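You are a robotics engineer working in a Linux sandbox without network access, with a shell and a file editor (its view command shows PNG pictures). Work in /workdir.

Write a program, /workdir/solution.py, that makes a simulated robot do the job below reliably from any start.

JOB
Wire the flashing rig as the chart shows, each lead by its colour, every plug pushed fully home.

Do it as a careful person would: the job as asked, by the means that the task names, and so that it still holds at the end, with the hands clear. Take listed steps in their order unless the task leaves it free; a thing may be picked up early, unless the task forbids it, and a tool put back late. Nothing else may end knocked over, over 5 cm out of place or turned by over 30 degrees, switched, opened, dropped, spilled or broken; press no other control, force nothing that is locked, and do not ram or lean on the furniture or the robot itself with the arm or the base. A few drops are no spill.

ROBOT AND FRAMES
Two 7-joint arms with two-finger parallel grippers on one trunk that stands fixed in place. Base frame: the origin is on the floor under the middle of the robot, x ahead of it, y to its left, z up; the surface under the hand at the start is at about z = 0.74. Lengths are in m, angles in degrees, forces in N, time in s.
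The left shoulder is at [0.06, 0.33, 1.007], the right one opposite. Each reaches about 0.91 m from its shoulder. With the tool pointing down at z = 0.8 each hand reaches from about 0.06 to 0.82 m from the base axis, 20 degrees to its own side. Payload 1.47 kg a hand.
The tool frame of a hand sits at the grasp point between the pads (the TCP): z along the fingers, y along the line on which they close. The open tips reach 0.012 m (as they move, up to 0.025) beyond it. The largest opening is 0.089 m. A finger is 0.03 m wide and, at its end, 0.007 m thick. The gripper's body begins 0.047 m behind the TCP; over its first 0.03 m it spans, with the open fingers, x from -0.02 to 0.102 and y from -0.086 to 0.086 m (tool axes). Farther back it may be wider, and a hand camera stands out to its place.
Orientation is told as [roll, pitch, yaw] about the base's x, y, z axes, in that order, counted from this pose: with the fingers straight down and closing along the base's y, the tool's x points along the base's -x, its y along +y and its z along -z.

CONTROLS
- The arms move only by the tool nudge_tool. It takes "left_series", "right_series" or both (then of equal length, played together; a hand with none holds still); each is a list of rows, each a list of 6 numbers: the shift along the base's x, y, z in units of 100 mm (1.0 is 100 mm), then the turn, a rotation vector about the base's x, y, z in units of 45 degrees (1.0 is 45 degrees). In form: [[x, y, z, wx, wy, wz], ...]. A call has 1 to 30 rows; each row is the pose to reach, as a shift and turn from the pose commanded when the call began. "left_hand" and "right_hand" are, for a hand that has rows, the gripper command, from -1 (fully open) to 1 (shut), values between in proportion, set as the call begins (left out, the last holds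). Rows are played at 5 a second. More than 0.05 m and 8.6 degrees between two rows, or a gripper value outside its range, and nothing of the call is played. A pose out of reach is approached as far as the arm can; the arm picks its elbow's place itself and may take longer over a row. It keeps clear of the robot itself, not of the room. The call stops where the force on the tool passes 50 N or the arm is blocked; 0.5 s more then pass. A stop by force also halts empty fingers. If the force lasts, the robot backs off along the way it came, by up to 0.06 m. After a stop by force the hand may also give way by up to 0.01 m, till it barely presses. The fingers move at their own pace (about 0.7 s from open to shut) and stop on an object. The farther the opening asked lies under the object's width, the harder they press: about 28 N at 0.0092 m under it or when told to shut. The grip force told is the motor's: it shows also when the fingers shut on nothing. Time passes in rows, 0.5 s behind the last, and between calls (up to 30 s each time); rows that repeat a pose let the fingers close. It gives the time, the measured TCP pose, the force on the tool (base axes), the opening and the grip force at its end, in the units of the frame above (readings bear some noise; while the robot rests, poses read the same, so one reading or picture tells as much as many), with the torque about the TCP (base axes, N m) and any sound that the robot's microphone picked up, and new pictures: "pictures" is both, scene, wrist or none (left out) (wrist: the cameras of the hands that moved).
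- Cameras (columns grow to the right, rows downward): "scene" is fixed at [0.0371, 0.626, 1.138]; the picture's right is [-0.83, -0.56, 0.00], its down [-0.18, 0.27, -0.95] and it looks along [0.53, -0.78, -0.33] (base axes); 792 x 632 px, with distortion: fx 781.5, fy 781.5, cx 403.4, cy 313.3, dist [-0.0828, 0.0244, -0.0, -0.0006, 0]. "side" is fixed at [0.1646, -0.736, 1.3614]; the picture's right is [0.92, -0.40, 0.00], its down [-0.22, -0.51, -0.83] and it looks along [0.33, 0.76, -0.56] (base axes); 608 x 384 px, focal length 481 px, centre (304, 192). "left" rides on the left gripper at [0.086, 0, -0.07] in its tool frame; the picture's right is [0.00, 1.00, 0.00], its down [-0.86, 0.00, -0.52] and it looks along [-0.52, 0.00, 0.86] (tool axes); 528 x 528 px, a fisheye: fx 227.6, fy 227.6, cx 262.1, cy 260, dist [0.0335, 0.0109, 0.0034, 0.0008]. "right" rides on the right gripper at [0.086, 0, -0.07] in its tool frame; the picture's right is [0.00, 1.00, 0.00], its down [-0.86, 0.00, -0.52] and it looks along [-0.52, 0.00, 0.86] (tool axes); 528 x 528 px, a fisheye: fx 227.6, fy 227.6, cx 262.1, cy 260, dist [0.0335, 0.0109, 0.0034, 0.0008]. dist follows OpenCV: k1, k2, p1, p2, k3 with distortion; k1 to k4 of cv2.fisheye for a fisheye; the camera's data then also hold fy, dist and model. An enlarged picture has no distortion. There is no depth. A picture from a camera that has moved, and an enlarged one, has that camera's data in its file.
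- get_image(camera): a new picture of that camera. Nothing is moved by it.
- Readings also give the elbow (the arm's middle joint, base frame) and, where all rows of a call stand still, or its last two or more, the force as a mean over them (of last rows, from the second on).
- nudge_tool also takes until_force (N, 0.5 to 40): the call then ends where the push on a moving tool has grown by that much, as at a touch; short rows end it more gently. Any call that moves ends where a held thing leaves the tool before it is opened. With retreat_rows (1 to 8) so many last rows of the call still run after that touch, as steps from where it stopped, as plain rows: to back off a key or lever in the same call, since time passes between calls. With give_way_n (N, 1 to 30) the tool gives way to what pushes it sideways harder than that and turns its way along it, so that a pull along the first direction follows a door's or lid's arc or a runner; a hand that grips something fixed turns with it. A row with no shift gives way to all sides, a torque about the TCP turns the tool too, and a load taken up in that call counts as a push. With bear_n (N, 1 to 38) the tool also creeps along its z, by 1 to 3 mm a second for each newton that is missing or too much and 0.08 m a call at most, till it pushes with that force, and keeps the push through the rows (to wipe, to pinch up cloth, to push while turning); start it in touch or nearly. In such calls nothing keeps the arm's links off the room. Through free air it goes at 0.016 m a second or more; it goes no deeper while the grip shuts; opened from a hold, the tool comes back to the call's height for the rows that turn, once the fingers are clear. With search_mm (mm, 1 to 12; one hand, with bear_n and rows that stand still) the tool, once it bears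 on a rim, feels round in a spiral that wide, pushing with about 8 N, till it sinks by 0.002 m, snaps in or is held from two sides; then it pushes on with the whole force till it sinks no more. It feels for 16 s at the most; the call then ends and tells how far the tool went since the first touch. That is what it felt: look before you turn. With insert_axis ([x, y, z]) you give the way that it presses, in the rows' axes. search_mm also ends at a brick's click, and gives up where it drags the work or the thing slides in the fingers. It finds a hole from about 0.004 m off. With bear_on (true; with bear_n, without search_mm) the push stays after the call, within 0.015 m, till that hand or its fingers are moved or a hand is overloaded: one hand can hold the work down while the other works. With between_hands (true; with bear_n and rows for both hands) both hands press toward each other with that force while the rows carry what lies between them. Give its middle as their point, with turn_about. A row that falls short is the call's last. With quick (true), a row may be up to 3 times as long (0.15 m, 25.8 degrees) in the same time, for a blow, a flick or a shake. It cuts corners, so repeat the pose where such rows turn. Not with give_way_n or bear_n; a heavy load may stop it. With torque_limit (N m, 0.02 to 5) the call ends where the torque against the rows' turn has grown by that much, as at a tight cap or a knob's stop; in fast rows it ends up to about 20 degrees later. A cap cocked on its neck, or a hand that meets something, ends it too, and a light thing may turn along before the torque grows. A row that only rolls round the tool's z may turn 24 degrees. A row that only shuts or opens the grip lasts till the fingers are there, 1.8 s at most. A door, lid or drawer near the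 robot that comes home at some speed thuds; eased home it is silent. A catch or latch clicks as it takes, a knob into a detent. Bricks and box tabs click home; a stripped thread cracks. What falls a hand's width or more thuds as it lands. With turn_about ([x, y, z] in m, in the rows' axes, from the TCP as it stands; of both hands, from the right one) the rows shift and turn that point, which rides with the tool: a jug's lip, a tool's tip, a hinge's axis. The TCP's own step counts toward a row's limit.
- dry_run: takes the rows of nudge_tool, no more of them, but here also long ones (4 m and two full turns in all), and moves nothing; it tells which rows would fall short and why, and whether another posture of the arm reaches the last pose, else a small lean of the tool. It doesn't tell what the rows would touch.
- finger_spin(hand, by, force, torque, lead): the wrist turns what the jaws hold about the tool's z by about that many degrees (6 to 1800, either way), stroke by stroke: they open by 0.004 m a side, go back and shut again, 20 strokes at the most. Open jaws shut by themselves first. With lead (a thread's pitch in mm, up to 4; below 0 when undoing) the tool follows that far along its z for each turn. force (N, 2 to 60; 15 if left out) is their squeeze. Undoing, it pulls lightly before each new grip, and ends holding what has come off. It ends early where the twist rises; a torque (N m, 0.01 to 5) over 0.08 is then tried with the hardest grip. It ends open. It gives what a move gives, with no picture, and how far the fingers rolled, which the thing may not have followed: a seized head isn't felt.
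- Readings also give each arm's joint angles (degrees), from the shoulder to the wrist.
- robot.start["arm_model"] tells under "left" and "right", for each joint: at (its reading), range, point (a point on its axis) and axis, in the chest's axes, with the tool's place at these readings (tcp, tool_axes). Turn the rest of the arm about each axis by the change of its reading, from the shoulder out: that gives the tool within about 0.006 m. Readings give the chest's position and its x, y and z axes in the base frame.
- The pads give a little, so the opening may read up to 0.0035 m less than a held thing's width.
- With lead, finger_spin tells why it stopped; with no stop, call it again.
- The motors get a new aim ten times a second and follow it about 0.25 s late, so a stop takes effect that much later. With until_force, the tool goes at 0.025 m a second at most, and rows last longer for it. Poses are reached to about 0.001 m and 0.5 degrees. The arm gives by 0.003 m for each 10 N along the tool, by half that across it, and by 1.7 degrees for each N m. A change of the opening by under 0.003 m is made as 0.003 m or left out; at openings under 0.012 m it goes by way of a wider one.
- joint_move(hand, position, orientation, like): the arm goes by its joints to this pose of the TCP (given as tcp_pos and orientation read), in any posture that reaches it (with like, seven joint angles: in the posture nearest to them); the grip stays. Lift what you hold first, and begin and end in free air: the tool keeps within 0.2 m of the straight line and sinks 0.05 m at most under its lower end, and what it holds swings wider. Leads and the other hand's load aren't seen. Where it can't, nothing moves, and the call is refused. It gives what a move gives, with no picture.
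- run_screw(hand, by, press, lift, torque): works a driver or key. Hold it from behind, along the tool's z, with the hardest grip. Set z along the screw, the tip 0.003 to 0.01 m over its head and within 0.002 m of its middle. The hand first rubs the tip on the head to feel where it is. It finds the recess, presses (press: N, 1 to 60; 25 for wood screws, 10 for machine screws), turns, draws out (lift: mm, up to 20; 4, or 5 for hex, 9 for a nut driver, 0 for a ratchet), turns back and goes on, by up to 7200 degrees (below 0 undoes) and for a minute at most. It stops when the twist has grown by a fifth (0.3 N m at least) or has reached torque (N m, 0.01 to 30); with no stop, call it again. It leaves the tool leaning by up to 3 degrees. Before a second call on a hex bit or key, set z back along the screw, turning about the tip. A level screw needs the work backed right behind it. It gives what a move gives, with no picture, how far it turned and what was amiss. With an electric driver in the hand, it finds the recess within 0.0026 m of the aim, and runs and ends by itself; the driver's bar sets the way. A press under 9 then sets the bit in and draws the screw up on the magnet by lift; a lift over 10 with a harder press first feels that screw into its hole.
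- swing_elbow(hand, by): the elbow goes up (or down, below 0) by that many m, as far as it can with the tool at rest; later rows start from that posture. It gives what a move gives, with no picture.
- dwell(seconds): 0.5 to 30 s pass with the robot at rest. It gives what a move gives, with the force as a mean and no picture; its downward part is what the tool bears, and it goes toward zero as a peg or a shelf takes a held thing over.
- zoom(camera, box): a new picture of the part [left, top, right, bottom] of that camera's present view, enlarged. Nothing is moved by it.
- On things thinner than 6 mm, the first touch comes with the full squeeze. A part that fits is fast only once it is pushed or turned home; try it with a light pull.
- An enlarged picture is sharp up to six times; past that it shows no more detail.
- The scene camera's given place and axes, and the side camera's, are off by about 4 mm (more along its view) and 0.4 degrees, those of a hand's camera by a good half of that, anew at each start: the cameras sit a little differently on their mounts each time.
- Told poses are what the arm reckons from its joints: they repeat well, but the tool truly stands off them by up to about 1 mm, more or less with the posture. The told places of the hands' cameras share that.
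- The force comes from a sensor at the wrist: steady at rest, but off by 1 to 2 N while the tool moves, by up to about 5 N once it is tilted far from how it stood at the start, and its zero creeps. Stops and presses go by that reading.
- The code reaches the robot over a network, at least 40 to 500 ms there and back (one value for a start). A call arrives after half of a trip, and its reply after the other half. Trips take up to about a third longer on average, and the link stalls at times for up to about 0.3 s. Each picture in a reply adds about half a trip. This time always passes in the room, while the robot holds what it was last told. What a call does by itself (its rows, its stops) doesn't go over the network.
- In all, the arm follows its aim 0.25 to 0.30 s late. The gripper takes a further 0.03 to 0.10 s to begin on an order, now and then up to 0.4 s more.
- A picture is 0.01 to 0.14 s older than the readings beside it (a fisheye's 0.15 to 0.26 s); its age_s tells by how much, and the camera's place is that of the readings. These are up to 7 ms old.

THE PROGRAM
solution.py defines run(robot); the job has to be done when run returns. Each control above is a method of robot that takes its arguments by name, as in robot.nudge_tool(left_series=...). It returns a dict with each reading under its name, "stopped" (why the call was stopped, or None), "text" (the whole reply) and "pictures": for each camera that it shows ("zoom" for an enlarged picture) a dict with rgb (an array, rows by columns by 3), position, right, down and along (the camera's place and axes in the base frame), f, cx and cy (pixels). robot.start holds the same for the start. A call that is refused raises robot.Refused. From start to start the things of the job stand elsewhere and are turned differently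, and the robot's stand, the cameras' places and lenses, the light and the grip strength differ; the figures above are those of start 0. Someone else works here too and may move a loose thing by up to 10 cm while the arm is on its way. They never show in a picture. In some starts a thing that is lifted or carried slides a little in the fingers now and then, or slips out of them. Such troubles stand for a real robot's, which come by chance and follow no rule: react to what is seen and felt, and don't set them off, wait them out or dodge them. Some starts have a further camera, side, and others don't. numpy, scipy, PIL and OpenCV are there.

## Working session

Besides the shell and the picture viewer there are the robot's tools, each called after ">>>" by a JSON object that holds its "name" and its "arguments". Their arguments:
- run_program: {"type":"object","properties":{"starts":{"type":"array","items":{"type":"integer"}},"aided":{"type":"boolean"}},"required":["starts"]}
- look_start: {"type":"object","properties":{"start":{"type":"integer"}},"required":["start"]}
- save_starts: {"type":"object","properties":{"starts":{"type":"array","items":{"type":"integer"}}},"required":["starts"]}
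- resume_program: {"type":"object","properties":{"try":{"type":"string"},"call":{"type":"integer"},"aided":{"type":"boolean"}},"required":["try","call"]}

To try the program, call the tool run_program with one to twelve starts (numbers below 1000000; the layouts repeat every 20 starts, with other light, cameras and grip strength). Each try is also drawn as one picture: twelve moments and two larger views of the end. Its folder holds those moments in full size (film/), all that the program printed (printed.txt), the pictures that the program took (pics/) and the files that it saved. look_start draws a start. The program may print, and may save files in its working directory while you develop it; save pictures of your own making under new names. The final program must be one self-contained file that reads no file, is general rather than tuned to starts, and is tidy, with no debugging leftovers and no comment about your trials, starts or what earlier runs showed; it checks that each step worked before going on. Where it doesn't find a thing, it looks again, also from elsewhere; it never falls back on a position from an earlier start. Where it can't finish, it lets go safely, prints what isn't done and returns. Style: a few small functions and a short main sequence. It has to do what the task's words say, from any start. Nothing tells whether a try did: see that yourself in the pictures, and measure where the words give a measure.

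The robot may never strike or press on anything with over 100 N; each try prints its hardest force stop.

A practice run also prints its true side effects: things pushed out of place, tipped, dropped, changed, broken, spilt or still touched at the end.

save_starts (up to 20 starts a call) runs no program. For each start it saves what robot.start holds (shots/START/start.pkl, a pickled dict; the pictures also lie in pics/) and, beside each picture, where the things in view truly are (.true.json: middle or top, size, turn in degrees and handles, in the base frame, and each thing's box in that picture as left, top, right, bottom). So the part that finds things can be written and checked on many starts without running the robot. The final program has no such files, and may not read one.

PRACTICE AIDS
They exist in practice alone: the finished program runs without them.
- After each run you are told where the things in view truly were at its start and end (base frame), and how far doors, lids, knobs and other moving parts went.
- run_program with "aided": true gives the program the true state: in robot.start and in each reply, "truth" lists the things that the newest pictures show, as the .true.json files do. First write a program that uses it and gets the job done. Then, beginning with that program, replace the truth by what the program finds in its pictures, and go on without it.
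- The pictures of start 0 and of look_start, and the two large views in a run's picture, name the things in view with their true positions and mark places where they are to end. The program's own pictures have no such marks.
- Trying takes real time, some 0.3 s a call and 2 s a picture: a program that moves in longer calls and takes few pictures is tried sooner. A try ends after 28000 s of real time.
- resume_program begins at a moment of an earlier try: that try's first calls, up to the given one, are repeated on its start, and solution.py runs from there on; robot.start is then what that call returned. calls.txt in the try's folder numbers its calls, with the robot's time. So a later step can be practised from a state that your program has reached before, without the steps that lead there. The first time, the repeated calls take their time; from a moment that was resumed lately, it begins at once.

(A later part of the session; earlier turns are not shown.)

View /workdir/runs/027_start700005/film.png

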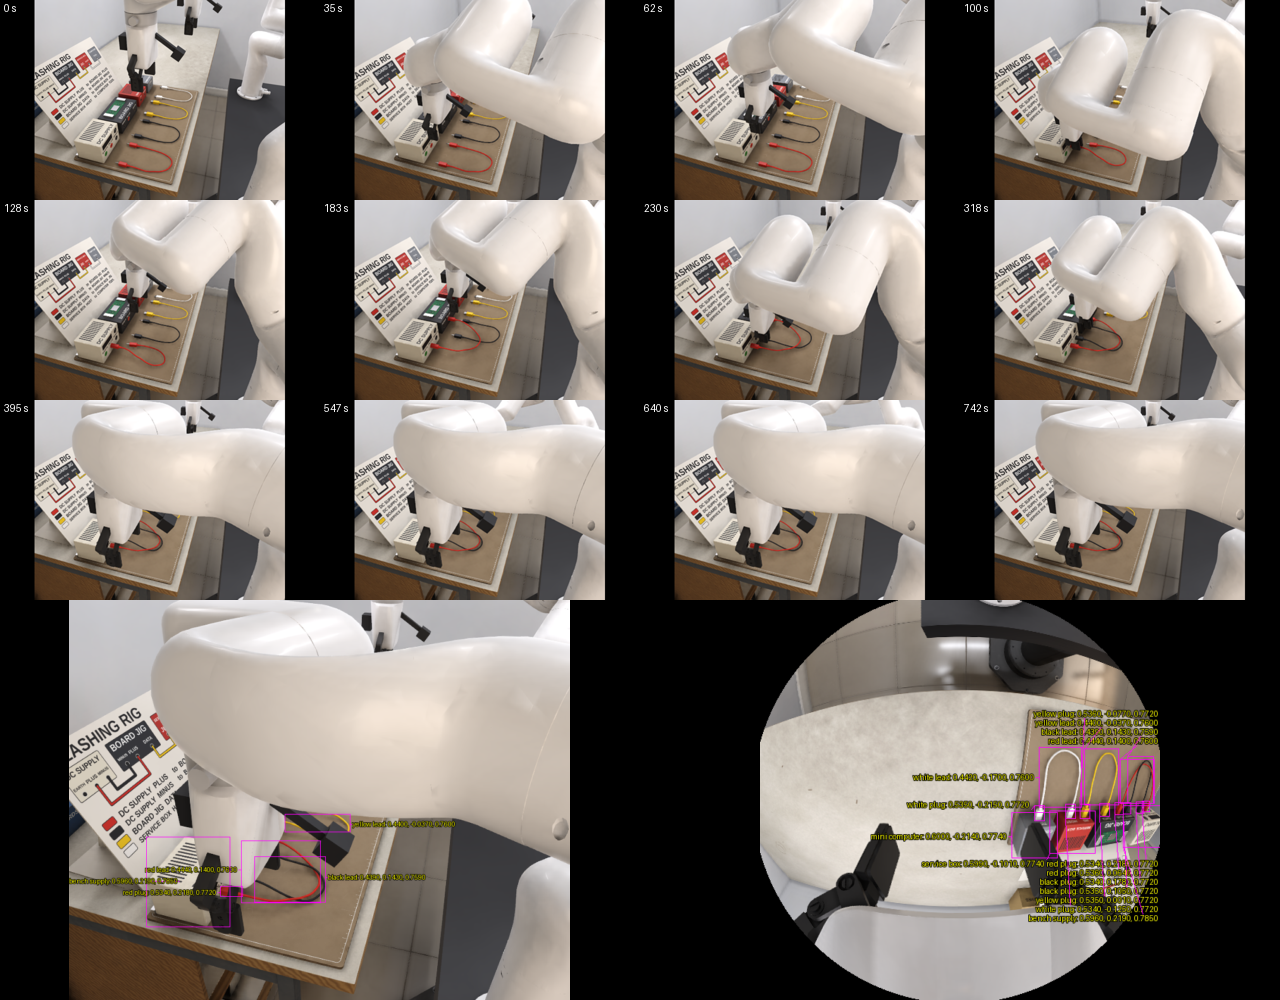

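```bash
cd /workdir; md5sum solution.py dev/sol.py runs/026_start66/solution.py runs/027_start912353/solution.py; cat runs/026_*/printed.txt runs/027_*/printed.txt | sort | uniq -c; ls runs/027_start700005/pics | sort -n | tail -3
```

```text
3d80ac0eb0ff1512fdd6653f3cf996b7  solution.py
3d80ac0eb0ff1512fdd6653f3cf996b7  dev/sol.py
3d80ac0eb0ff1512fdd6653f3cf996b7  runs/026_start66/solution.py
3d80ac0eb0ff1512fdd6653f3cf996b7  runs/027_start912353/solution.py
     22 All eight plugs are home.
      1 red lead to DC SUPPLY PLUS: the plug slid in the fingers
      1 white lead to SERVICE BOX HOST: the plug slid in the fingers
521_zoom.png
527_zoom.json
527_zoom.png
```

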